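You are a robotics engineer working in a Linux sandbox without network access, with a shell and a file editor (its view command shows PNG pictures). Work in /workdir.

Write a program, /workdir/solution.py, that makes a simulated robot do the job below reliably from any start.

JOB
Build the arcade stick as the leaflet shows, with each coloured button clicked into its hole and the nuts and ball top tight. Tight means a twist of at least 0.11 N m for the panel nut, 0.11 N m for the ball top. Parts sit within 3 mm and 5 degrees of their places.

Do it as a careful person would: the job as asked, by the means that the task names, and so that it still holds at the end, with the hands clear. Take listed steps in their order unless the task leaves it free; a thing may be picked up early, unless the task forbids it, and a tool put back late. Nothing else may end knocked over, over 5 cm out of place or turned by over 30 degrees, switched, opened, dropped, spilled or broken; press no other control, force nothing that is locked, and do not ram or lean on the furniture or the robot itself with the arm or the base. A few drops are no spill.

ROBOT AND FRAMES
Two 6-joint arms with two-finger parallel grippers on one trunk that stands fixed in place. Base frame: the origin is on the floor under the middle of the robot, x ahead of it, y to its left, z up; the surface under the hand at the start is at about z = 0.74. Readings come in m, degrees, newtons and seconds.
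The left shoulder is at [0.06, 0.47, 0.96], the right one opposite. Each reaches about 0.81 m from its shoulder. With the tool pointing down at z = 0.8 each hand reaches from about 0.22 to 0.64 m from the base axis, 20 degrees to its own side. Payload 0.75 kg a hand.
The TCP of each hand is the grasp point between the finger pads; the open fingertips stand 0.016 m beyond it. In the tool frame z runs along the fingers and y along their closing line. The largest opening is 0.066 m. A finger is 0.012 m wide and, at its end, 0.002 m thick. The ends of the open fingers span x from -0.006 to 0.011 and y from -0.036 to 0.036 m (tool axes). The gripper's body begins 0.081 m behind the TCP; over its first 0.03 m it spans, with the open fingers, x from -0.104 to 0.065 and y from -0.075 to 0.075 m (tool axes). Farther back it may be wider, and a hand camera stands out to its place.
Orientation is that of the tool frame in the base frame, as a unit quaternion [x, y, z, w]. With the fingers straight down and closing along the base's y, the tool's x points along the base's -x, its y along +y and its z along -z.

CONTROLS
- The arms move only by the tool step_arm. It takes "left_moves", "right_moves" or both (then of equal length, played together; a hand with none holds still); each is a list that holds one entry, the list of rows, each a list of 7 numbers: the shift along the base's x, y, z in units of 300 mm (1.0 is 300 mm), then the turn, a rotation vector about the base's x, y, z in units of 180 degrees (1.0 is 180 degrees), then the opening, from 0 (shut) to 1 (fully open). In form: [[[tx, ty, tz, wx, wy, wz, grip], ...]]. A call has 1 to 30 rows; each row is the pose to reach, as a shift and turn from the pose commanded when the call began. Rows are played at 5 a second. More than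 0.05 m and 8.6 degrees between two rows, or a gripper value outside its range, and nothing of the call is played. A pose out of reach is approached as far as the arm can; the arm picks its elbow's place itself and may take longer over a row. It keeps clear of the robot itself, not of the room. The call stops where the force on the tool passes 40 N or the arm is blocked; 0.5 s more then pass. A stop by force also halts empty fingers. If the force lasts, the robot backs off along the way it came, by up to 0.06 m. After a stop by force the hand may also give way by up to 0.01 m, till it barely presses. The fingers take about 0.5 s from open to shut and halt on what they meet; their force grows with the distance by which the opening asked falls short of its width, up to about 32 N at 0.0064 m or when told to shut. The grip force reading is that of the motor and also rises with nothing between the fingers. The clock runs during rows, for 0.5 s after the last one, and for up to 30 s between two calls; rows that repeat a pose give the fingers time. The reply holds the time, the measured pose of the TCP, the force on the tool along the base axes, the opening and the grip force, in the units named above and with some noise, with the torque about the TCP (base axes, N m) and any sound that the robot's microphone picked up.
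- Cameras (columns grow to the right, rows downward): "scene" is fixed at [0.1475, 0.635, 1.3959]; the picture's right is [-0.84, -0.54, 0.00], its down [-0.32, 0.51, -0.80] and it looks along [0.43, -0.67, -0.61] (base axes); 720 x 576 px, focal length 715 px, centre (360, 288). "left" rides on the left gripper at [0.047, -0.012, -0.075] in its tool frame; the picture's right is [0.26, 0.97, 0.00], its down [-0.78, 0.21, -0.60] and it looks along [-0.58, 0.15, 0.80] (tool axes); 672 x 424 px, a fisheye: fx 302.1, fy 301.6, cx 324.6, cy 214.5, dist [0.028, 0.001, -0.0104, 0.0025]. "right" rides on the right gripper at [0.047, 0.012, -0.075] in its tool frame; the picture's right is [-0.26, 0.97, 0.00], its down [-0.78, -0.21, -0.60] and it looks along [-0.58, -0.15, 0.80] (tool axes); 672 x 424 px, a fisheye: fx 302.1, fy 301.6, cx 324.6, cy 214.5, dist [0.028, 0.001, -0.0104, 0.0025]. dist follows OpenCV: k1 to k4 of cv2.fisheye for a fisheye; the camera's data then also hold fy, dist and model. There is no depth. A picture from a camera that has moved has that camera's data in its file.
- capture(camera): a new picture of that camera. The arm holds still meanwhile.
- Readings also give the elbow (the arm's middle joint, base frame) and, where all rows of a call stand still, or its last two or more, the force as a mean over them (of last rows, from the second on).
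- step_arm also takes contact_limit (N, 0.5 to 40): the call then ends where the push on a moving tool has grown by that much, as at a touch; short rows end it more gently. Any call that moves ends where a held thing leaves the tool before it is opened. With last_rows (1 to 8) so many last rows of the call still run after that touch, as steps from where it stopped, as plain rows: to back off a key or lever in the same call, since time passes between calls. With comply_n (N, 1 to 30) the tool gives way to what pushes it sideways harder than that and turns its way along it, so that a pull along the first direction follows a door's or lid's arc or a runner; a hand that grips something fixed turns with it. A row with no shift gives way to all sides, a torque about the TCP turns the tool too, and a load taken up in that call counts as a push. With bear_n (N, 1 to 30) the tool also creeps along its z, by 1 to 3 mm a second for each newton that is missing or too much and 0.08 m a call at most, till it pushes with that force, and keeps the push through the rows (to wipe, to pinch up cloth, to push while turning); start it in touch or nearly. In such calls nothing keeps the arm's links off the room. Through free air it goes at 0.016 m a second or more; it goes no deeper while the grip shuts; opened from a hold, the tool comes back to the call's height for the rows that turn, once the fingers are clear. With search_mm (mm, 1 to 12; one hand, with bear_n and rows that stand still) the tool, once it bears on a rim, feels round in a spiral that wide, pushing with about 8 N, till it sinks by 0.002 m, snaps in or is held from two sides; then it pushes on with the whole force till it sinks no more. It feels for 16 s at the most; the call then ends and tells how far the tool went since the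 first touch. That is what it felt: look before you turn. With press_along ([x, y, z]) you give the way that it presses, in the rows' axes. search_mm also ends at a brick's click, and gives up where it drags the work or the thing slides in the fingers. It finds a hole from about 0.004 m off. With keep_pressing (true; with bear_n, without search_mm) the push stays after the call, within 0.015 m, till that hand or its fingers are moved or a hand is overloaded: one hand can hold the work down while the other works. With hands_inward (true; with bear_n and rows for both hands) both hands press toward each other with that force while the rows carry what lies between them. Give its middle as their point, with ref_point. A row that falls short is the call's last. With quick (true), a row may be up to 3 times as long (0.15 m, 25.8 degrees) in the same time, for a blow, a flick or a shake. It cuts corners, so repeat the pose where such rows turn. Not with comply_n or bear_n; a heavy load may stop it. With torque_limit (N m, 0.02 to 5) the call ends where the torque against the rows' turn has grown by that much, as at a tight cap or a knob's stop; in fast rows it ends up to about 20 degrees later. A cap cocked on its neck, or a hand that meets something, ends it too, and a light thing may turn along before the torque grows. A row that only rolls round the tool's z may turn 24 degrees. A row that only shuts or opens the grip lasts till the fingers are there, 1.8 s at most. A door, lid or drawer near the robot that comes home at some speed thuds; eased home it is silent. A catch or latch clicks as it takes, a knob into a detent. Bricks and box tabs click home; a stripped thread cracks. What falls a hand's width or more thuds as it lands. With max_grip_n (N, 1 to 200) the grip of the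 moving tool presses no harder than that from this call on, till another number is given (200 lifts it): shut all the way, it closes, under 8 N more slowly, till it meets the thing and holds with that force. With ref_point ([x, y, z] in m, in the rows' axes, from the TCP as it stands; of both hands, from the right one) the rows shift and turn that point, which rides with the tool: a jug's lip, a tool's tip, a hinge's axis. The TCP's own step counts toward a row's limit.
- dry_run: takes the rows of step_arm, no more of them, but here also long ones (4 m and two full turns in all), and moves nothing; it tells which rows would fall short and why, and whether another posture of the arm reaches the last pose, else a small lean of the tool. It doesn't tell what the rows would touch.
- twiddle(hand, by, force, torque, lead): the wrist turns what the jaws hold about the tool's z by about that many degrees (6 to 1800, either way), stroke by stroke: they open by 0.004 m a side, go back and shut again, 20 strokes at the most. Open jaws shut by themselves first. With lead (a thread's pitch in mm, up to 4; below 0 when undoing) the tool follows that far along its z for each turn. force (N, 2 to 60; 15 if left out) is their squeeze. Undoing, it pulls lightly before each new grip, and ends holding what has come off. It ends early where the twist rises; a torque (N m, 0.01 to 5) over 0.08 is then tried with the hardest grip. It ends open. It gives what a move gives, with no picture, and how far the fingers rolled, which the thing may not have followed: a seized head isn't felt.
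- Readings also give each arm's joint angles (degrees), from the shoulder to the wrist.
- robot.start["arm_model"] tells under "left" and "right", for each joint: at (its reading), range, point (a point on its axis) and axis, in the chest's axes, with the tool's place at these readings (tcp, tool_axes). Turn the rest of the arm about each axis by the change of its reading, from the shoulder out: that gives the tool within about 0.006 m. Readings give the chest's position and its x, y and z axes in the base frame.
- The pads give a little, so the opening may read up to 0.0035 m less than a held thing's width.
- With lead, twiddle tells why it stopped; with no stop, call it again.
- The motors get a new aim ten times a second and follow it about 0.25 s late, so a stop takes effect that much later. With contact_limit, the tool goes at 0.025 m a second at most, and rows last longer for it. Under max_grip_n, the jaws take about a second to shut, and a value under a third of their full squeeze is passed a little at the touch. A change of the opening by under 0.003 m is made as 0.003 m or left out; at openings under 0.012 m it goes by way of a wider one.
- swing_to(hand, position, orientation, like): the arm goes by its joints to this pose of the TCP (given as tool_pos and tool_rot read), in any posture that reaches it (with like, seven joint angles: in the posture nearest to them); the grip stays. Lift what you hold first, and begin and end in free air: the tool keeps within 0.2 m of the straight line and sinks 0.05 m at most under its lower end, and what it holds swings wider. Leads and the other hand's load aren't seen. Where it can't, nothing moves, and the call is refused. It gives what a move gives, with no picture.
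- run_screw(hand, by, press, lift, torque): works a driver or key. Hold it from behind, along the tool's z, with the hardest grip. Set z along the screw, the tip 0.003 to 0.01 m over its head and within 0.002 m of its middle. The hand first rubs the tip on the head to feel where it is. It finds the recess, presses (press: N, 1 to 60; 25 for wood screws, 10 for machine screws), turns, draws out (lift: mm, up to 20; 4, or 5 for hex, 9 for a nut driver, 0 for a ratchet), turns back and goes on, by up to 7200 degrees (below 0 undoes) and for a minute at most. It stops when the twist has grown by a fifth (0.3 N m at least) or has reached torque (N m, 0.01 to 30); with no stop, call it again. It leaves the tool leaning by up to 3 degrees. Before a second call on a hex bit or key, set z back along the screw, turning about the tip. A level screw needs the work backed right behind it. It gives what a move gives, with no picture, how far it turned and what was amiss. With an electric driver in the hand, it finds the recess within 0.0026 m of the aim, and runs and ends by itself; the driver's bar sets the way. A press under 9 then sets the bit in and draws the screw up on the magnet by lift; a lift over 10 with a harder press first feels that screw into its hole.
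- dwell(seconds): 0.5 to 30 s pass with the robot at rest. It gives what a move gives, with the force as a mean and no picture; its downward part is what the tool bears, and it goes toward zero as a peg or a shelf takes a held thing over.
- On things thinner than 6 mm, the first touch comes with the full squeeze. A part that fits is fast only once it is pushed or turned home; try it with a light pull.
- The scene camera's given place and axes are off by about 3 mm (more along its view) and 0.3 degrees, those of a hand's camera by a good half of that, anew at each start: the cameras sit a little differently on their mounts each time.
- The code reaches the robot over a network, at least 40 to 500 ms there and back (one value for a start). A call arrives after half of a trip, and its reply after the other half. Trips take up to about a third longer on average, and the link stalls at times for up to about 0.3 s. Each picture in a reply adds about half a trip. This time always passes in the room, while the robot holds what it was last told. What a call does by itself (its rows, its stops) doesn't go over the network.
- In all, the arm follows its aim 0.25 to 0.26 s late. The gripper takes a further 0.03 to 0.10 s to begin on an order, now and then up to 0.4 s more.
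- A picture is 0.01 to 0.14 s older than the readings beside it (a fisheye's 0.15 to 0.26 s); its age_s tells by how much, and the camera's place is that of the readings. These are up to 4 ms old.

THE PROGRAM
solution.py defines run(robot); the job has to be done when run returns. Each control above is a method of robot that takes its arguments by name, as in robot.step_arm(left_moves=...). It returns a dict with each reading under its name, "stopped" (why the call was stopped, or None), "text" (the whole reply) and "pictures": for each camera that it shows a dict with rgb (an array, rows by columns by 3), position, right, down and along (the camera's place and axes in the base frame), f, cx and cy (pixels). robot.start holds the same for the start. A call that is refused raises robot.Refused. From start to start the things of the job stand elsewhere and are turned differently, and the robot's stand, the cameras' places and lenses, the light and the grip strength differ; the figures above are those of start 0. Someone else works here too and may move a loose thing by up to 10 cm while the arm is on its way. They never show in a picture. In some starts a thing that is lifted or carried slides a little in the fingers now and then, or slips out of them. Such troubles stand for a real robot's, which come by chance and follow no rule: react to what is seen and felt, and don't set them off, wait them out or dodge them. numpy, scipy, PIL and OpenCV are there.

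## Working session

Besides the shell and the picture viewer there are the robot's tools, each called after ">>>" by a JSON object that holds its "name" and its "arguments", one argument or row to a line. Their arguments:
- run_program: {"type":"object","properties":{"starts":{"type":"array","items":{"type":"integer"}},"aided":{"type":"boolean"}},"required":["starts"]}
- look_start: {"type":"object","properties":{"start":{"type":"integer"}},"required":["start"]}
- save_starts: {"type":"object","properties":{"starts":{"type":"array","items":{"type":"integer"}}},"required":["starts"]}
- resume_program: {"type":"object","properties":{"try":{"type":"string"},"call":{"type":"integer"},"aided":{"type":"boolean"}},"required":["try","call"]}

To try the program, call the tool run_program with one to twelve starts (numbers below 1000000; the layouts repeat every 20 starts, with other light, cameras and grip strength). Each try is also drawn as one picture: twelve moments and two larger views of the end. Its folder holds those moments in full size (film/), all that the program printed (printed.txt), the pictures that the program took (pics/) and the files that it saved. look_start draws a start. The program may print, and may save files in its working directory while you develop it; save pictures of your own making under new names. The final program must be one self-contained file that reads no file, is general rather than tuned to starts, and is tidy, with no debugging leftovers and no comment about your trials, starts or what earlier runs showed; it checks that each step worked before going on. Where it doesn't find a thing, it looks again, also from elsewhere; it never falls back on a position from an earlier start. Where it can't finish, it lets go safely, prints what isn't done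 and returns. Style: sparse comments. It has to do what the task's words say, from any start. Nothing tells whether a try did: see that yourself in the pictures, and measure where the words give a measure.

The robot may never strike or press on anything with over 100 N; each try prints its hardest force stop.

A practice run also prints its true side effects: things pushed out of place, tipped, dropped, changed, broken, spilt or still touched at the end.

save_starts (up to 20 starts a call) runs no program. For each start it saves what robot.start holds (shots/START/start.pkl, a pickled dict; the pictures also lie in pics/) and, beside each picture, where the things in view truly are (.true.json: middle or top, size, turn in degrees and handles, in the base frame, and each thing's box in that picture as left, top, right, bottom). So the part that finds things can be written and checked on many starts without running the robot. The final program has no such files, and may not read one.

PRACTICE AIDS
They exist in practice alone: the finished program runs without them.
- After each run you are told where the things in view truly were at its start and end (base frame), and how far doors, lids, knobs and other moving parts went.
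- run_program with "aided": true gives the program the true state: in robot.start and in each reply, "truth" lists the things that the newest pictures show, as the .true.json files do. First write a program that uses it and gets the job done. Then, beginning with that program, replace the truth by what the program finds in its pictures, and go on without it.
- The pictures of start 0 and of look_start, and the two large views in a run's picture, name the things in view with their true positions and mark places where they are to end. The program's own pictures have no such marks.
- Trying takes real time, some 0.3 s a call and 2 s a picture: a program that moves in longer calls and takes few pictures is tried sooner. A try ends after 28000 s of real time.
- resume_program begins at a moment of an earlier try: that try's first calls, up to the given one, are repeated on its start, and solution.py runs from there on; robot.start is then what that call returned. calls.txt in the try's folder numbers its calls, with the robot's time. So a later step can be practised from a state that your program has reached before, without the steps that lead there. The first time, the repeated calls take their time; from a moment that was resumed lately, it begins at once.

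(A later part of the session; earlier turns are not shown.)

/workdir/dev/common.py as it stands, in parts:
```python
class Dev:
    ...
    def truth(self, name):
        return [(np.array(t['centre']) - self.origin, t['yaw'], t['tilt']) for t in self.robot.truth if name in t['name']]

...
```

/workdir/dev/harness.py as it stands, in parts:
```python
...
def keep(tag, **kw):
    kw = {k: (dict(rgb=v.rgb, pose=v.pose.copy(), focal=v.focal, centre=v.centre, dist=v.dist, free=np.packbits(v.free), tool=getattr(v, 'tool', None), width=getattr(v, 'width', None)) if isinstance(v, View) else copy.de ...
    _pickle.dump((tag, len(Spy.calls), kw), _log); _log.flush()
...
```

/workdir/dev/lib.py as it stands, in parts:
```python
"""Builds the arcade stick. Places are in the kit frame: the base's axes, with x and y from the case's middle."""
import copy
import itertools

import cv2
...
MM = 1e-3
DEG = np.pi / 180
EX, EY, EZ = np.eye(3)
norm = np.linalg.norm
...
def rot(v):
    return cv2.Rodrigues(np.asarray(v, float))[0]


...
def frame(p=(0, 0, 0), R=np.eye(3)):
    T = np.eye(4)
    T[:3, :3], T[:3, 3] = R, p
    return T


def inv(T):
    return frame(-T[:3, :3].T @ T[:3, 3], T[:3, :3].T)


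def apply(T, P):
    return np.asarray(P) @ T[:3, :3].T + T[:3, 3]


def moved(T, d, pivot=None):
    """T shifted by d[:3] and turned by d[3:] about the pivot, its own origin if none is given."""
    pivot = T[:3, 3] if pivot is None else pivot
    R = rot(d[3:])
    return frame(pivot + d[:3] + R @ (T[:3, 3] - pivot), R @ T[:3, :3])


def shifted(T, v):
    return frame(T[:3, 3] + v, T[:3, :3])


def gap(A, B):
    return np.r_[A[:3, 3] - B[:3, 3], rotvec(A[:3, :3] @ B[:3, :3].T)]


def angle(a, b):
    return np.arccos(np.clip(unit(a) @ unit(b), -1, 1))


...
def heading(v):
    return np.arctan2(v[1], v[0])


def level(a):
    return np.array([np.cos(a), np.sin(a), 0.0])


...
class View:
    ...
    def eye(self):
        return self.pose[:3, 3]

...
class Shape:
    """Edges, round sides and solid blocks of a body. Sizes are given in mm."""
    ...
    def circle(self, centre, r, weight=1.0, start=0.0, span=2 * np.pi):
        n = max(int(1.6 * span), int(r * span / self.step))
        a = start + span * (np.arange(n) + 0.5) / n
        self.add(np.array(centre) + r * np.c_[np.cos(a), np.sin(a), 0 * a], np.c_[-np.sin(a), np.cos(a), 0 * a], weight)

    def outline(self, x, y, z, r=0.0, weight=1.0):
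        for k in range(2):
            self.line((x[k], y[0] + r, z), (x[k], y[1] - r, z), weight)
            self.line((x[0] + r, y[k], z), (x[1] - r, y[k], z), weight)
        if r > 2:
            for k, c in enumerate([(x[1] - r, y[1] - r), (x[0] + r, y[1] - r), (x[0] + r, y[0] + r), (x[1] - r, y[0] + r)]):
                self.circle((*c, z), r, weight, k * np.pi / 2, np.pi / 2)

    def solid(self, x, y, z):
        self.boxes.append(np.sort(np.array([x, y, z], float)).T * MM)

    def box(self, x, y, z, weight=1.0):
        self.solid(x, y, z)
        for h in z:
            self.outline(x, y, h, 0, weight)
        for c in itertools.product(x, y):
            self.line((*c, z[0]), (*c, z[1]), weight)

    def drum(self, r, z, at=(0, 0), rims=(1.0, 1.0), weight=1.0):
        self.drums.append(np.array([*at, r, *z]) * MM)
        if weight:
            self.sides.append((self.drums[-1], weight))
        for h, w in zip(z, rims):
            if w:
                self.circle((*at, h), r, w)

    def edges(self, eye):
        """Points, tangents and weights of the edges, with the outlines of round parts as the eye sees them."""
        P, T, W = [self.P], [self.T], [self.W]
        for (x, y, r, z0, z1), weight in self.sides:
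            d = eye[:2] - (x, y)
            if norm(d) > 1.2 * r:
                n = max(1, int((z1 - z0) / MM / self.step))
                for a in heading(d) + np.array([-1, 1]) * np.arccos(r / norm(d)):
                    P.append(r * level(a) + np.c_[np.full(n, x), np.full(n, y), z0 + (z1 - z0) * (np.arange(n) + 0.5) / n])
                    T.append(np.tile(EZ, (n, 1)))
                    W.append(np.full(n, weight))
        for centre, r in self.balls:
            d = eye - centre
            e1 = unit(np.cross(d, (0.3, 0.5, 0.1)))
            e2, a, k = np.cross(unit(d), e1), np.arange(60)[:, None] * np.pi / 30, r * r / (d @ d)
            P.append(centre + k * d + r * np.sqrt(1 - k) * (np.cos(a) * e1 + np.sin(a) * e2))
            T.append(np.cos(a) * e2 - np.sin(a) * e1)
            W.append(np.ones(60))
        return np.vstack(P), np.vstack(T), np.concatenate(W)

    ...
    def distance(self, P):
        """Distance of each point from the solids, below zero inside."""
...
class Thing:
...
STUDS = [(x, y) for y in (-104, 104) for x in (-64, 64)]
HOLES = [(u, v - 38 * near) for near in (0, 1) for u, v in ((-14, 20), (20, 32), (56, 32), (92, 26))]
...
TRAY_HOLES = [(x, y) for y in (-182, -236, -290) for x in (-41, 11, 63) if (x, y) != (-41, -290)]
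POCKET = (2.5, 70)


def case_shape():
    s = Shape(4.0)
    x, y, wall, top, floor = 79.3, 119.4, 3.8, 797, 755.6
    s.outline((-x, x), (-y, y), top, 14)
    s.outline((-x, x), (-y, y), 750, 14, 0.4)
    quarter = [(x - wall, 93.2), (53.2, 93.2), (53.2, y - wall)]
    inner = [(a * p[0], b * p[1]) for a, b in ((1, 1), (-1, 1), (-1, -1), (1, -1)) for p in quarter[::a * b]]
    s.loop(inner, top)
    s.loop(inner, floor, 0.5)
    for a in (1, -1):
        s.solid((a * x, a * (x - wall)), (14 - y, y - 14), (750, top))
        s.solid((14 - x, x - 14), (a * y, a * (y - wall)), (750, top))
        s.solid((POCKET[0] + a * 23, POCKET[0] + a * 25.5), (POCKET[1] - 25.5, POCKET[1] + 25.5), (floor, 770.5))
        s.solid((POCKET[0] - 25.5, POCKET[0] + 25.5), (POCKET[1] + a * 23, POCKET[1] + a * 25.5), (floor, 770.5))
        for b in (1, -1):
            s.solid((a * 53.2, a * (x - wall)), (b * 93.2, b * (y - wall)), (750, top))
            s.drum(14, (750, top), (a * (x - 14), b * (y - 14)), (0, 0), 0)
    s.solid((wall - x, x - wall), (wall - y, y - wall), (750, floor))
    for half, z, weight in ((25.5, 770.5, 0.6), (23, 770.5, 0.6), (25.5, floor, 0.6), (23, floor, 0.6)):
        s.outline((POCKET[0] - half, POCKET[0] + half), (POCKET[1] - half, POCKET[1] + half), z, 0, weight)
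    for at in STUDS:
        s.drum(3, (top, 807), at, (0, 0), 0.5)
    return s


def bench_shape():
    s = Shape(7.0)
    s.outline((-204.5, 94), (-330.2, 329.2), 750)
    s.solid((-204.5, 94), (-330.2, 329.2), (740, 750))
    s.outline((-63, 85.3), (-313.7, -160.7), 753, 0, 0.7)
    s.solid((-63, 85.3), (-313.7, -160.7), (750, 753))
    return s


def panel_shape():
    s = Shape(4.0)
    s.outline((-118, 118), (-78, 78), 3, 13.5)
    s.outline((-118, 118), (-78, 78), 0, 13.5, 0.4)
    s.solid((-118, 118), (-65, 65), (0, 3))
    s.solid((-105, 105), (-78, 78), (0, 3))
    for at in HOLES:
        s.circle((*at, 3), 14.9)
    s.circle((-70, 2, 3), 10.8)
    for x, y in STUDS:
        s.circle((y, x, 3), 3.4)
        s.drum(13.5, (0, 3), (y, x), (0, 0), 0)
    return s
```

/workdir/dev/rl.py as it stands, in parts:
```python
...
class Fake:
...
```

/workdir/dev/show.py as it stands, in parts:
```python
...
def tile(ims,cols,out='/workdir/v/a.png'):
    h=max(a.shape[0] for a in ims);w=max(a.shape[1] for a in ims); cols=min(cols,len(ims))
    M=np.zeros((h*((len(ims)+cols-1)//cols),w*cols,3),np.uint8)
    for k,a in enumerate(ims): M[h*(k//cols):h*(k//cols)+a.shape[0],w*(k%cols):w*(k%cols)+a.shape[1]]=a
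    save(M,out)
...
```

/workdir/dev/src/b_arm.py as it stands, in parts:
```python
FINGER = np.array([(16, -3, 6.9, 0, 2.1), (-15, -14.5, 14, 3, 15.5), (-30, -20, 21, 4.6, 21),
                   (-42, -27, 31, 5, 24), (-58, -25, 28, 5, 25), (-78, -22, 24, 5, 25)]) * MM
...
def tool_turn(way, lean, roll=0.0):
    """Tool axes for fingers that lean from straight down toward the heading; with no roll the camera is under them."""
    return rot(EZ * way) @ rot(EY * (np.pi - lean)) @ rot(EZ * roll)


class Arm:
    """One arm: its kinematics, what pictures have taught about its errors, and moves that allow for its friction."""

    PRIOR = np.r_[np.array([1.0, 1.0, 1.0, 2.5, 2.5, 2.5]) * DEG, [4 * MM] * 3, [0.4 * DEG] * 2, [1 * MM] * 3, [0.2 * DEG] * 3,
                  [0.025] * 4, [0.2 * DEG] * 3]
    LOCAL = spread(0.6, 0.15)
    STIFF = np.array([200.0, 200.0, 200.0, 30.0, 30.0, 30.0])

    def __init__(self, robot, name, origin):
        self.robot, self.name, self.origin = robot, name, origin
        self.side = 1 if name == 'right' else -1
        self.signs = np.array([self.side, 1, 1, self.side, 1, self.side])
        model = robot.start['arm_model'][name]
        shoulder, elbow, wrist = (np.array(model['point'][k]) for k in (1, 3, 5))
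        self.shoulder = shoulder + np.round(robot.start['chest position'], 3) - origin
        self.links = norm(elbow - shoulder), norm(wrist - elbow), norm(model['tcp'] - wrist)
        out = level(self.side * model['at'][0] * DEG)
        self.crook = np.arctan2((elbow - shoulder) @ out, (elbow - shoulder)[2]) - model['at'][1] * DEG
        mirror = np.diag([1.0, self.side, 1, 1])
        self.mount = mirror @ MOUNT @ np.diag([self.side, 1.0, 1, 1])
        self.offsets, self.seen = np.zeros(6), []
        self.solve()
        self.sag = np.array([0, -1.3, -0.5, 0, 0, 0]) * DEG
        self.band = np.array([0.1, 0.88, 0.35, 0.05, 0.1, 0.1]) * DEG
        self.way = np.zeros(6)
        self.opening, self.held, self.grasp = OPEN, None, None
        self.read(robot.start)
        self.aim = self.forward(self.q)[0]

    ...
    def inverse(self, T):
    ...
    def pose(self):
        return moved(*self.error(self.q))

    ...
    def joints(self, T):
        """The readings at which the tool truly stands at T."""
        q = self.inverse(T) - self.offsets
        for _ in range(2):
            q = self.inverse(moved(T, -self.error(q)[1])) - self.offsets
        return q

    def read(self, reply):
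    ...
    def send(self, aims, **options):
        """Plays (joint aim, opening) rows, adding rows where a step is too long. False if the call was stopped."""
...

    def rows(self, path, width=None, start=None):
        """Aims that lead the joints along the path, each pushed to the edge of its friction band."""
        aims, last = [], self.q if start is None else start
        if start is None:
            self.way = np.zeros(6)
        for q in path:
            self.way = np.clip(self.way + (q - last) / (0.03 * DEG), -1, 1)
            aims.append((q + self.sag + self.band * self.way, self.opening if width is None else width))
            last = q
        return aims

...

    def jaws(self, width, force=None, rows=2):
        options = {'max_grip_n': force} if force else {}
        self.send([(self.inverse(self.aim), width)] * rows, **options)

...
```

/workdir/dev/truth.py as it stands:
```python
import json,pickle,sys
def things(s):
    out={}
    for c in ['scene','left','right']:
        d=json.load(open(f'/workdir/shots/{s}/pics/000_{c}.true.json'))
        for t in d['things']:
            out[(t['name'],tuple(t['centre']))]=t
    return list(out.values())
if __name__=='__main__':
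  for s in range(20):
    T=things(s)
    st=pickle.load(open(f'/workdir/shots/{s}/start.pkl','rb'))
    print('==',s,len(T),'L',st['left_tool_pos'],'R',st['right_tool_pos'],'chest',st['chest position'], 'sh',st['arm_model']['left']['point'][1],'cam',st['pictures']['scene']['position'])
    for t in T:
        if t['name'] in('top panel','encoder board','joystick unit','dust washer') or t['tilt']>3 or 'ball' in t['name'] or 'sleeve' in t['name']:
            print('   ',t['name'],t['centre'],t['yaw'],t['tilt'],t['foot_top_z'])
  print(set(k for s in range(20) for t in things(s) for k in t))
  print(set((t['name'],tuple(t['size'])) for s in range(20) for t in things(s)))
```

View /workdir/v/a.png

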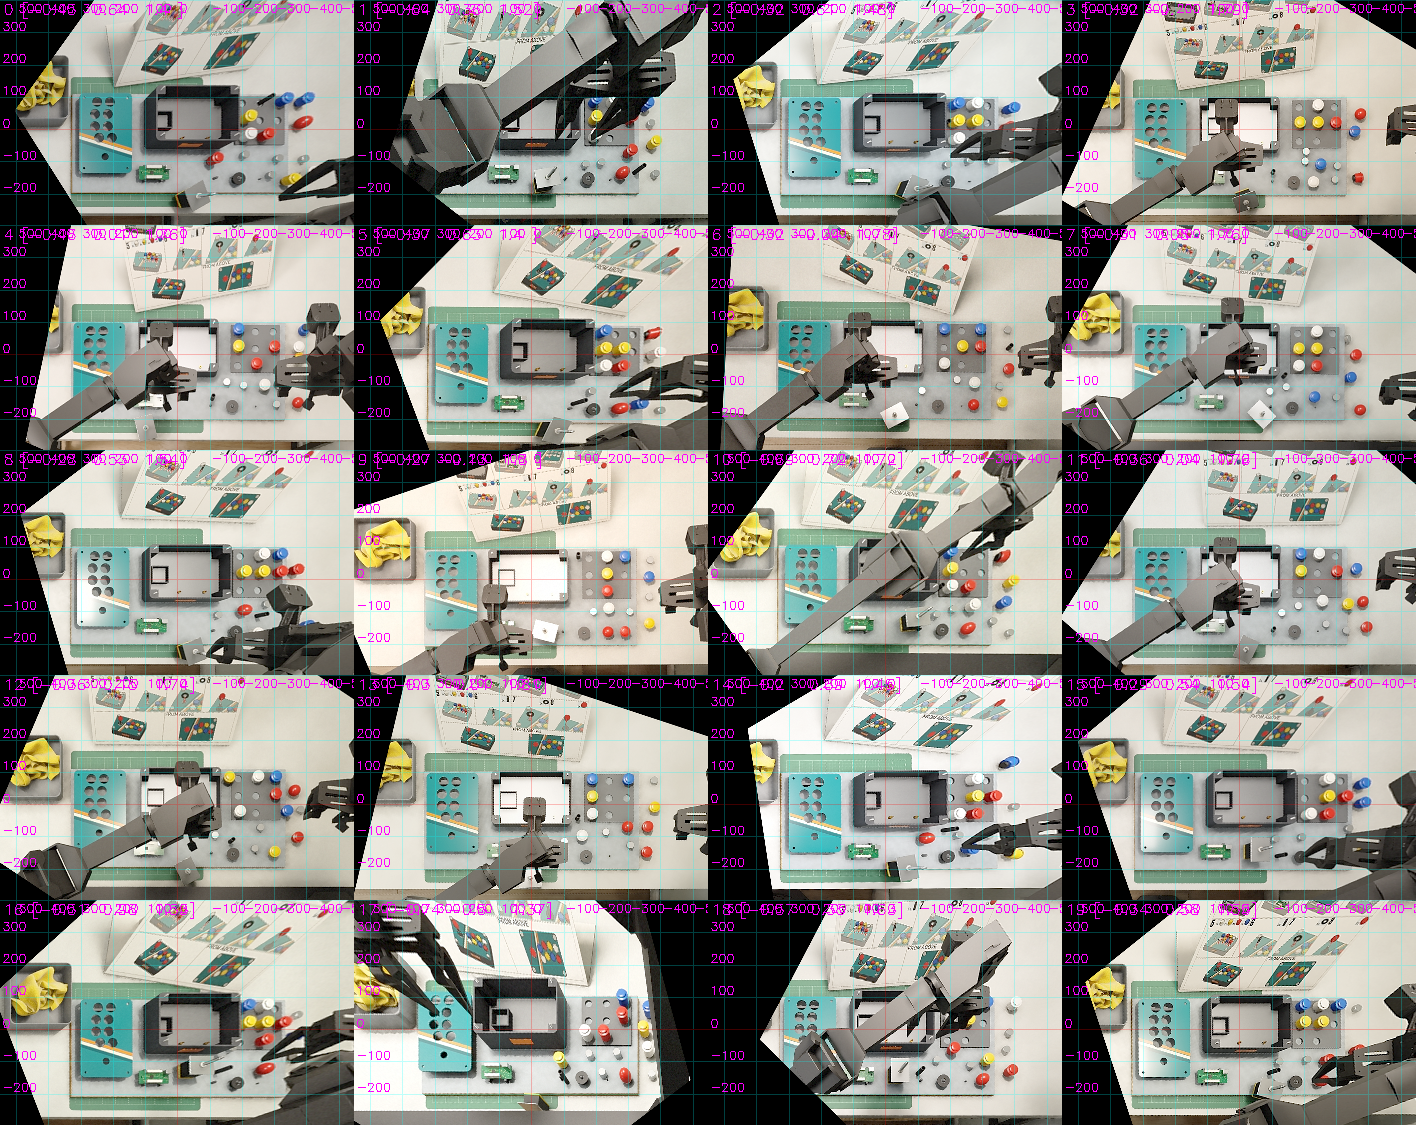

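```bash
cd /workdir/dev; cp -r src src_v0; python3 - <<'E'
import re
s=open('src/b_arm.py').read()
s=s.replace("""    STIFF = np.array([200.0, 200.0, 200.0, 30.0, 30.0, 30.0])
""","""    STIFF = np.array([340.0, 340.0, 250.0, 130.0, 130.0, 130.0])
    # For each joint: a steady offset from its aim, one that changes with posture, and half its friction band.
    FRICTION = np.array([(0, -1.2, -0.45, 0, -0.05, 0), [0] * 6, (0.12, 0.85, 0.3, 0.07, 0.08, 0.12)]).T * DEG
    FRICTION_DOUBT = np.array([(0.1, 0.3, 0.2, 0.1, 0.1, 0.1), (0.03, 0.25, 0.15, 0.05, 0.1, 0.04),
                               (0.04, 0.15, 0.1, 0.04, 0.04, 0.05)]).T * DEG
""")
s=s.replace("""        self.sag = np.array([0, -1.3, -0.5, 0, 0, 0]) * DEG
        self.band = np.array([0.1, 0.88, 0.35, 0.05, 0.1, 0.1]) * DEG
        self.way = np.zeros(6)
""","""        self.friction, self.unsure = self.FRICTION.copy(), np.eye(3) * self.FRICTION_DOUBT[:, None] ** 2
""")
a=s.index("    def rows(self"); b=s.index("    def jaws(")
s=s[:a]+'''    def drive(self, q, way):
        """The aim that brings the joints to q when they come the given ways."""
        return q + self.friction[:, :2].sum(1) + np.maximum(self.friction[:, 2], 0) * way

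    def trim(self, miss, way, travel):
        """Learns the friction from how far the joints stopped short."""
        fade = np.exp(-np.array([0.02, 2.5, 0.3]) * (travel + 0.01))
        self.unsure = self.unsure * np.outer(fade, fade) + np.eye(3) * (1 - fade ** 2) * self.FRICTION_DOUBT[:, None] ** 2
        for j in np.nonzero(np.abs(way) > 0.9)[0]:
            h = np.array([1, 1, way[j]])
            gain = self.unsure[j] @ h / (h @ self.unsure[j] @ h + (0.03 * DEG) ** 2)
            self.friction[j] += gain * np.clip(miss[j], -0.6 * DEG, 0.6 * DEG)
            self.unsure[j] -= np.outer(gain, h @ self.unsure[j])

    def follow(self, path, width=None, rest=True, free=True, **options):
        """Leads the joints along a path at the edge of their friction bands; at rest they are left in the middle."""
        width = self.opening if width is None else width
        aims, start, way = [], self.q, np.zeros(6)
        for q, last in zip(path, [start] + list(path)):
            way = np.clip(way + (q - last) / (0.02 * DEG), -1, 1)
            aims.append((self.drive(q, way), width))
        done = self.send(aims + aims[-1:] * 2 + [(self.drive(path[-1], 0), width)] * rest, **options)
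        self.way = way
        if done and free:
            self.trim(path[-1] - self.q, way, norm((self.q - start)[[1, 2, 4]]))
        return done

    def line(self, T, speed):
        start = self.pose
        d = gap(T, start)
        n = int(max(norm(d[:3]) / speed / 0.2, norm(d[3:]) / (6 * DEG))) + 1
        ease = [k / n for k in range(1, n)] + ([1 - 0.3 / n] if n > 1 else []) + [1]
        return [self.joints(moved(start, d * s)) for s in ease]

    def move(self, T, speed=0.1, **options):
        return self.follow(self.line(T, speed), **options)

    def arc(self, T):
        d = self.joints(T) - self.q
        n = int(max(np.abs(d * (2.5, 2.5, 1.5, 1, 1, 1)).max() / (7 * DEG), 1)) + 1
        return [self.q + d * (0.5 * s + 0.25 - 0.25 * np.cos(np.pi * s)) for s in np.arange(1, n + 1) / n]

    def swing(self, T, **options):
        """Goes by the joints; for free air."""
        return self.follow(self.arc(T), **options)

    def sink(self, T, heights):
        """Steps down onto T through these heights above it; gives the height at which something held the tool up."""
        for height in heights:
            goal, start = shifted(T, height * EZ), self.q
            self.move(goal, 0.04, rest=False, free=False)
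            lag = self.at[2] - goal[2, 3]
            if lag > 1.0 * MM:
                return height + lag
            if lag < 0.5 * MM:
                self.trim(self.joints(goal) - self.q, self.way, norm(self.q - start))
        return None

'''+s[b:]
open('src/b_arm.py','w').write(s)

s=open('src/c_kit.py').read()
s=s.replace("POCKET = (2.5, 70)\n","POCKET = (2.5, 70)\nPOSTS = [(-48, 7.4), (-48, -68.6)]\n")
s=s.replace("""        s.drum(3, (top, 807), at, (0, 0), 0.5)
""","""        s.drum(3, (top, 807), at, (0, 0), 0.5)
    for at in POSTS:
        s.drum(3.7, (floor, 763), at, (0, 1), 0.5)
""")
s=s.replace("""    s.solid((-63, 85.3), (-313.7, -160.7), (750, 753))
    return s
""","""    s.solid((-63, 85.3), (-313.7, -160.7), (750, 753))
    return s


def room_shape():
    \"\"\"The table, the leaflet's easel and the nests, as far as the hands must mind them.\"\"\"
    s = Shape()
    s.solid((-260, 500), (-700, 700), (700, 740))
    s.solid((-150, 200), (350, 600), (740, 800))
    for k in range(4):
        s.solid((108 + 22 * k, 400), (-260, 260), (740, 800 + 60 * k))
    for x, y in itertools.product((-171, -129), (65, 115)):
        s.solid((x - 4, x + 4), (y - 3, y + 3), (750, 764))
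    s.drum(10, (750, 760), (-167, -165))
    for at in ((-163, -100), (-163, -235)):
        s.drum(3, (750, 762), at)
    return s
""")
s+='''

def board_shape():
    s = Shape(2.0)
    s.outline((-20, 20), (-45, 45), 1.6, 1)
    s.solid((-20, 20), (-45, 45), (0, 1.6))
    for k in (1, -1):
        s.circle((0, k * 38, 1.6), 2.05)
        s.box((k * 11.4, k * 18.6), (-16, 28), (1.6, 8.6))
    s.box((6, 18), (-43.3, -26), (1.6, 11.6))
    s.box((-5, 5), (3, 13), (1.6, 2.6), 0.5)
    return s


def joystick_shape():
    s = Shape(2.5)
    s.box((-35, 35), (-27, 27), (38.4, 40))
    s.box((-21.2, 21.2), (-21.2, 21.2), (3.4, 38.4))
    s.box((-21.8, 21.8), (-21.8, 21.8), (0, 3.4))
    s.drum(8.2, (40, 43), rims=(0.5, 1))
    s.drum(4.5, (43, 79.5), rims=(0, 0.5))
    s.drum(3, (79.5, 88), rims=(0, 0.5))
    return s


def button_shape():
    s = Shape(2.0)
    s.drum(10, (0, 6.8), rims=(0.5, 0), weight=0.5)
    s.drum(14.4, (6.8, 23.3), rims=(1, 0))
    s.drum(16.6, (23.3, 24.6), rims=(0, 0), weight=0)
    s.circle((0, 0, 24), 16.7)
    s.drum(11.9, (24.6, 28.4), rims=(0.5, 0.4), weight=0.5)
    return s


def nut_shape():
    s = Shape(1.5)
    s.drum(9, (0, 2.2), rims=(0, 0), weight=0)
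    s.drum(10.7, (2.2, 12.3))
    return s


def ring_shape(outer, inner, height):
    s = Shape(1.5)
    s.drum(outer, (0, height), rims=(height > 3, 1))
    s.circle((0, 0, height), inner, 0.6)
    return s


def ball_shape():
    s = Shape()
    s.balls.append((np.array([0, 0, 17]) * MM, 17.5 * MM))
    return s


SHAPES = {'joystick': joystick_shape(), 'board': board_shape(), 'panel': panel_shape(), 'nut': nut_shape(),
          'button': button_shape(), 'sleeve': ring_shape(6.3, 4.7, 36), 'washer': ring_shape(18.9, 7, 1.6), 'ball': ball_shape()}
'''
open('src/c_kit.py','w').write(s)
E
cat > src/d_plan.py <<'E'


PAD = np.array([2, 0, 12]) * MM
# Round parts: the width between the pads, and the height on the axis at which they grip.
PINCH = {'joystick': (9, 62), 'nut': (22, 8.5), 'button': (33, 24), 'sleeve': (13, 28), 'washer': (38, 1), 'ball': (35, 17)}


def hand_points(width, side):
    """Points on the gripper, and the room that each should keep."""
    z = np.array([16, 13, 10, 6, 2, -3, -9, -15, -22, -30, -42, -58, -78]) * MM
    x0, x1, y0, y1 = (np.interp(-z, -FINGER[:, 0], FINGER[:, k]) for k in (1, 2, 3, 4))
    fingers = np.vstack([np.c_[x, s * (y + width / 2), z] for x in (x0, (x0 + x1) / 2, x1) for y in (y0, y1) for s in (1, -1)])
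    ring = np.array([level(a) for a in np.arange(8) * np.pi / 4])
    body = np.vstack([list(itertools.product((-22, 0, 22), range(-72, 73, 12), (-80,))),
                      list(itertools.product((-22, 22), (-75, 75), (-100,))),
                      list(itertools.product((-122, -100, -75, -48), (-25, 0, 25), (-88, -130))),
                      (53, 14 * side, -83) + 14 * np.vstack([ring, 0.7 * (ring + EZ), EZ]),
                      *[35 * ring - h * EZ for h in (110, 140, 170)]]) * MM
    return np.vstack([fingers, body]), np.r_[np.zeros(len(fingers)), np.full(len(body), 4 * MM)]


def clearance(arm, poses, width, things):
    P, room = hand_points(width, arm.side)
    P, room = np.vstack([apply(T, P) for T in poses]), np.tile(room, len(poses))
    least = 1.0
    for thing in things:
        Q = apply(inv(thing.pose), P)
        near = ((Q > thing.shape.bounds[0] - 0.012) & (Q < thing.shape.bounds[1] + 0.012)).all(1)
        if near.any():
            least = min(least, (thing.shape.distance(Q[near]) - room[near]).min())
    return least


class Grip:
    """The tool's pose in a part's frame, and the part's width between the pads."""

    def __init__(self, point, R, width, cost=0.0):
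        self.pose, self.width, self.cost = frame(np.array(point) * MM - R @ PAD, R), width * MM, cost


def grips(kind, leans=range(0, 61, 5)):
    """Groups of grips; those of a group differ only by a symmetry of the part."""
    styles = [(lean * DEG, roll) for lean in leans for roll in (0, np.pi) if lean or not roll]
    if kind == 'board':
        spots = [((12, -34.5, 9.5), 12), ((15, -8, 8), 7.2), ((15, 8, 8), 7.2)]
        return [[Grip(at, tool_turn(way, lean, roll), width, 0.2 * (width < 10))]
                for at, width in spots for way in (np.pi / 2, -np.pi / 2) for lean, roll in styles]
    if kind == 'panel':
        webs = [(np.array(HOLES[a]), np.array(HOLES[b])) for a, b in ((0, 5), (0, 4))]
        return [[Grip((*(a + b) / 2, 1.5), tool_turn(heading(b - a) + way, lean, roll), norm(b - a) - 26, 0.2 * (norm(b - a) < 40))]
                for a, b in webs for way in (np.pi / 2, -np.pi / 2) for lean, roll in styles]
    width, height = PINCH[kind]
    rounds = [[Grip((0, 0, height), tool_turn(way * DEG, lean, roll), width) for way in range(0, 360, 10)] for lean, roll in styles]
    return [group[k::18] for group in rounds for k in range(18)] if kind == 'joystick' else rounds


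def strain(arm, T):
    """A cost for how awkward the pose is; infinite where it or the way down to it is out of reach."""
    if norm(T[:3, 3] - arm.links[2] * T[:3, 2] - arm.shoulder) > 0.61:
        return np.inf
    room = min(arm.room(T), arm.room(shifted(T, 0.05 * EZ)))
    if room < 1 * DEG:
        return np.inf
    q = arm.inverse(T)
    return angle(T[:3, 2], -EZ) ** 2 + 0.6 * np.exp(-room / (8 * DEG)) + 0.03 * q[5] ** 2 + 0.05 * q[3] ** 2


def easiest(arm, poses, width, things, limit=np.inf):
    """The cost and index of the easiest pose that keeps clear of the things."""
    costs = np.array([strain(arm, T) for T in poses])
    best = limit, None
    for k in np.argsort(costs):
        if costs[k] >= best[0]:
            break
        room = clearance(arm, [shifted(poses[k], h * EZ) for h in (0, 0.012, 0.03)], width, things)
        cost = costs[k] + 1.5 * np.exp(-room / MM) if room > 0.3 * MM else np.inf
        if cost < best[0]:
            best = cost, k
    return best


def plan(arms, part, goal, things, groups):
    """The arm and grip that take the part to the goal most easily, as (cost, arm, grip); None if there is none."""
    options = []
    for arm, group in itertools.product(arms, groups):
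        ends = [[pose @ grip.pose for grip in group] for pose in (part.pose, goal)]
        bound = group[0].cost + sum(min(strain(arm, T) for T in poses) for poses in ends)
        if bound < np.inf:
            options.append((bound, arm, group, ends))
    best = None
    for bound, arm, group, (picks, places) in sorted(options, key=lambda o: o[0]):
        if best and bound > best[0]:
            break
        first, k = easiest(arm, picks, group[0].width + 9 * MM, things)
        if k is not None:
            cost = group[0].cost + first + easiest(arm, places, group[0].width + 4 * MM, things)[0]
            if cost < (best[0] if best else np.inf):
                best = cost, arm, group[k]
    return best
E
python3 - <<'E'
s=open('/workdir/dev/src/a_geom.py').read()
s=s.replace("import copy\n","import copy\nimport functools\n")
s=s.replace('''    def edges(self, eye):''','''    @functools.cached_property
    def bounds(self):
        corners = self.boxes + [[(x - r, y - r, z0), (x + r, y + r, z1)] for x, y, r, z0, z1 in self.drums]
        corners = np.vstack(corners + [[centre - r, centre + r] for centre, r in self.balls])
        return corners.min(0), corners.max(0)

    def edges(self, eye):''')
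open('/workdir/dev/src/a_geom.py','w').write(s)
E
cat src/[a-x]_*.py > lib.py
cat > t27.py <<'E'
from rl import *
import truth,time
NAMES={'joystick':'joystick','board':'board','top panel':'panel','nut':'nut','button':'button','sleeve':'sleeve','washer':'washer'}
def world(s):
    b=[t for t in truth.things(s) if 'top panel' in t['name']][0]['centre']; org=np.array([b[0]+.035,b[1]-.238,0]); out=[]
    for t in truth.things(s):
        k=[v for n,v in NAMES.items() if n in t['name']][0]; yaw=t['yaw']+(90 if k in('joystick','board') else 0)
        out.append(Thing(k,SHAPES[k],frame(np.array(t['centre'])-org-[0,0,t['size'][2]/2],rot(EZ*yaw*DEG)),t['name'].split()[0]))
        if t['tilt']>2: out[-1].pose[2,3]=.7505
    return org,out
FIX=[Thing('c',case_shape(),frame()),Thing('b',bench_shape(),frame()),Thing('r',room_shape(),frame())]
if __name__=='__main__':
  for s in (0,1,2,7):
    org,W=world(s); arms=[Arm(Fake(s),h,org) for h in('left','right')]
    def go(p,goal,extra=()):
        t=time.time(); r=plan(arms,p,goal,FIX+[w for w in W if w is not p],grips(p.kind))
        print(s,p.kind,p.at*1e3,goal[:3,3]*1e3,r and (round(r[0],2),r[1].name,'lean %d'%round(angle(r[2].pose[:3,2],-EZ)/DEG),'cam up' if r[2].pose[2,0]>.01 else '',r[2].width),'%.1fs'%(time.time()-t)); p.pose=goal
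    K=lambda k:[w for w in W if w.kind==k]
    go(K('joystick')[0],frame((.0025,.07,.7556))); go(K('board')[0],frame((-.048,-.0306,.763))); go(K('panel')[0],frame((0,0,.797),rot(-EZ*np.pi/2)))
    for p,(x,y) in zip(K('nut'),STUDS): go(p,frame((x*MM,y*MM,.805)))
    for p,(u,v) in zip(K('button'),HOLES): go(p,frame((v*MM,-u*MM,.7767+.007)))
    go(K('sleeve')[0],frame((.0025,.07,.7986))); go(K('washer')[0],frame((.0025,.07,.808)))
E
python3 t27.py
```

```text
0 joystick [-229.   -14.   750.5] [  2.5  70.  755.6] (np.float64(0.82), 'left', 'lean 30', '', 0.009000000000000001) 0.3s
0 board [-150.   90.  760.] [-48.  -30.6 763. ] None 0.2s
0 panel [-35.  238.  763.5] [  0.   0. 797.] (np.float64(1.96), 'left', 'lean 45', '', np.float64(0.01680186911806539)) 0.0s
0 nut [-156.  -264.   749.5] [ -64. -104.  805.] (np.float64(0.23), 'right', 'lean 5', '', 0.022) 0.4s
0 nut [-101.  -380.   739.5] [  64. -104.  805.] (np.float64(1.4), 'right', 'lean 35', '', 0.022) 0.4s
0 nut [ -95.  -185.   749.5] [-64. 104. 805.] (np.float64(2.19), 'right', 'lean 45', '', 0.022) 0.4s
0 nut [-106.  -286.   749.5] [ 64. 104. 805.] None 0.2s
0 button [  63. -290.  750.] [ 20.   14.  783.7] (np.float64(2.2), 'right', 'lean 45', '', 0.033) 0.2s
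0 button [ -41. -236.  750.] [ 32.  -20.  783.7] (np.float64(2.28), 'right', 'lean 45', '', 0.033) 0.3s
0 button [-173. -311.  750.] [ 32.  -56.  783.7] (np.float64(1.51), 'right', 'lean 35', '', 0.033) 0.3s
0 button [ -41. -182.  750.] [ 26.  -92.  783.7] (np.float64(0.93), 'right', 'lean 25', '', 0.033) 0.2s
0 button [-148. -384.  740.] [-18.   14.  783.7] (np.float64(1.54), 'right', 'lean 35', '', 0.033) 0.3s
0 button [  11. -182.  750.] [ -6.  -20.  783.7] (np.float64(1.63), 'right', 'lean 30', '', 0.033) 0.3s
0 button [  72. -367.  740.] [ -6.  -56.  783.7] (np.float64(0.9), 'right', 'lean 25', '', 0.033) 0.2s
0 sleeve [  62. -233.  750.] [  2.5  70.  798.6] (np.float64(2.67), 'right', 'lean 55', '', 0.013000000000000001) 0.1s
0 washer [-167. -165.  760.] [  2.5  70.  808. ] None 0.2s
1 joystick [-181.  -27.  750.] [  2.5  70.  755.6] (np.float64(0.47), 'left', 'lean 20', '', 0.009000000000000001) 0.3s
1 board [-150.   90.  760.] [-48.  -30.6 763. ] (np.float64(0.72), 'right', 'lean 15', '', 0.012) 0.1s
1 panel [-35.  238.  763.5] [  0.   0. 797.] (np.float64(1.1), 'left', 'lean 30', '', np.float64(0.01680186911806539)) 0.0s
1 nut [-122.  -158.   749.5] [ -64. -104.  805.] (np.float64(0.11), 'right', 'lean 5', '', 0.022) 0.4s
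1 nut [   9.  -367.   739.5] [  64. -104.  805.] (np.float64(0.7), 'right', 'lean 20', '', 0.022) 0.3s
1 nut [-145.  -380.   739.5] [-64. 104. 805.] (np.float64(1.5), 'right', 'lean 35', '', 0.022) 0.5s
1 nut [-117.  -206.   749.5] [ 64. 104. 805.] None 0.2s
1 button [  60. -347.  740.] [ 20.   14.  783.7] (np.float64(1.29), 'right', 'lean 30', '', 0.033) 0.2s
1 button [ -89. -287.  750.] [ 32.  -20.  783.7] (np.float64(1.25), 'right', 'lean 30', '', 0.033) 0.3s
1 button [ -55. -369.  740.] [ 32.  -56.  783.7] (np.float64(0.87), 'right', 'lean 20', '', 0.033) 0.3s
1 button [  63. -236.  750.] [ 26.  -92.  783.7] (np.float64(0.55), 'right', 'lean 15', '', 0.033) 0.3s
1 button [ -41. -182.  750.] [-18.   14.  783.7] (np.float64(0.88), 'right', 'lean 25', '', 0.033) 0.3s
1 button [  11. -182.  750.] [ -6.  -20.  783.7] (np.float64(1.05), 'right', 'lean 25', '', 0.033) 0.4s
1 button [  63. -182.  750.] [ -6.  -56.  783.7] (np.float64(0.6), 'right', 'lean 20', '', 0.033) 0.3s
1 sleeve [-143. -313.  750.] [  2.5  70.  798.6] (np.float64(1.55), 'right', 'lean 40', '', 0.013000000000000001) 0.3s
1 washer [-167. -165.  760.] [  2.5  70.  808. ] (np.float64(1.69), 'right', 'lean 40', '', 0.038) 0.3s
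2 joystick [-194.  -40.  750.] [  2.5  70.  755.6] (np.float64(0.2), 'left', 'lean 10', '', 0.009000000000000001) 0.4s
2 board [-150.   90.  760.] [-48.  -30.6 763. ] (np.float64(0.43), 'right', 'lean 15', '', 0.012) 0.1s
2 panel [-35.  238.  763.5] [  0.   0. 797.] (np.float64(0.68), 'left', 'lean 20', '', np.float64(0.01680186911806539)) 0.0s
2 nut [-115.  -165.   749.5] [ -64. -104.  805.] (np.float64(0.06), 'right', 'lean 0', '', 0.022) 0.4s
2 nut [-103.  -231.   749.5] [  64. -104.  805.] (np.float64(0.38), 'right', 'lean 10', '', 0.022) 0.4s
2 nut [ -61.  -326.   749.5] [-64. 104. 805.] (np.float64(1.0), 'right', 'lean 25', '', 0.022) 0.6s
2 nut [-106.  -293.   749.5] [ 64. 104. 805.] (np.float64(2.92), 'right', 'lean 55', '', 0.022) 0.4s
2 button [  54. -358.  740.] [ 20.   14.  783.7] (np.float64(0.78), 'right', 'lean 20', '', 0.033) 0.3s
2 button [  -3. -348.  740.] [ 32.  -20.  783.7] (np.float64(0.73), 'right', 'lean 20', '', 0.033) 0.3s
2 button [  11. -236.  750.] [ 32.  -56.  783.7] (np.float64(0.4), 'right', 'lean 10', '', 0.033) 0.3s
2 button [  63. -236.  750.] [ 26.  -92.  783.7] (np.float64(0.28), 'right', 'lean 10', '', 0.033) 0.4s
2 button [ -41. -182.  750.] [-18.   14.  783.7] (np.float64(0.49), 'right', 'lean 15', '', 0.033) 0.3s
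2 button [  11. -182.  750.] [ -6.  -20.  783.7] (np.float64(0.98), 'right', 'lean 25', '', 0.033) 0.6s
2 button [  63. -182.  750.] [ -6.  -56.  783.7] (np.float64(0.32), 'right', 'lean 10', '', 0.033) 0.4s
2 sleeve [   4. -142.  750.] [  2.5  70.  798.6] (np.float64(0.92), 'right', 'lean 30', '', 0.013000000000000001) 0.2s
2 washer [-167. -165.  760.] [  2.5  70.  808. ] (np.float64(1.08), 'right', 'lean 30', '', 0.038) 0.3s
7 joystick [-191.  -67.  750.] [  2.5  70.  755.6] (np.float64(0.19), 'left', 'lean 10', '', 0.009000000000000001) 0.4s
7 board [-150.   90.  760.] [-48.  -30.6 763. ] (np.float64(0.32), 'right', 'lean 10', '', 0.012) 0.1s
7 panel [-35.  238.  763.5] [  0.   0. 797.] (np.float64(0.41), 'left', 'lean 15', '', np.float64(0.01680186911806539)) 0.0s
7 nut [-103.  -146.   749.5] [ -64. -104.  805.] (np.float64(0.05), 'right', 'lean 0', '', 0.022) 0.5s
7 nut [  48.  -337.   750.5] [  64. -104.  805.] (np.float64(0.13), 'right', 'lean 5', '', 0.022) 0.3s
7 nut [-117.   -96.   749.5] [-64. 104. 805.] (np.float64(0.6), 'left', 'lean 15', '', 0.022) 0.5s
7 nut [-134.  -300.   749.5] [ 64. 104. 805.] (np.float64(1.9), 'right', 'lean 40', '', 0.022) 0.5s
7 button [ -73.  -343.   750.5] [ 20.   14.  783.7] (np.float64(0.53), 'right', 'lean 15', '', 0.033) 0.4s
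7 button [ -41. -236.  750.] [ 32.  -20.  783.7] (np.float64(0.36), 'right', 'lean 10', '', 0.033) 0.3s
7 button [  11. -236.  750.] [ 32.  -56.  783.7] (np.float64(0.19), 'right', 'lean 5', '', 0.033) 0.3s
7 button [  63. -236.  750.] [ 26.  -92.  783.7] (np.float64(0.18), 'right', 'lean 5', '', 0.033) 0.5s
7 button [ -41. -182.  750.] [-18.   14.  783.7] (np.float64(0.28), 'right', 'lean 10', '', 0.033) 0.4s
7 button [  11. -182.  750.] [ -6.  -20.  783.7] (np.float64(0.32), 'right', 'lean 5', '', 0.033) 0.6s
7 button [-135. -230.  750.] [ -6.  -56.  783.7] (np.float64(0.22), 'right', 'lean 5', '', 0.033) 0.6s
7 sleeve [ -70. -139.  750.] [  2.5  70.  798.6] (np.float64(0.65), 'right', 'lean 25', '', 0.013000000000000001) 0.3s
7 washer [-167. -165.  760.] [  2.5  70.  808. ] (np.float64(0.73), 'right', 'lean 20', '', 0.038) 0.4s
```

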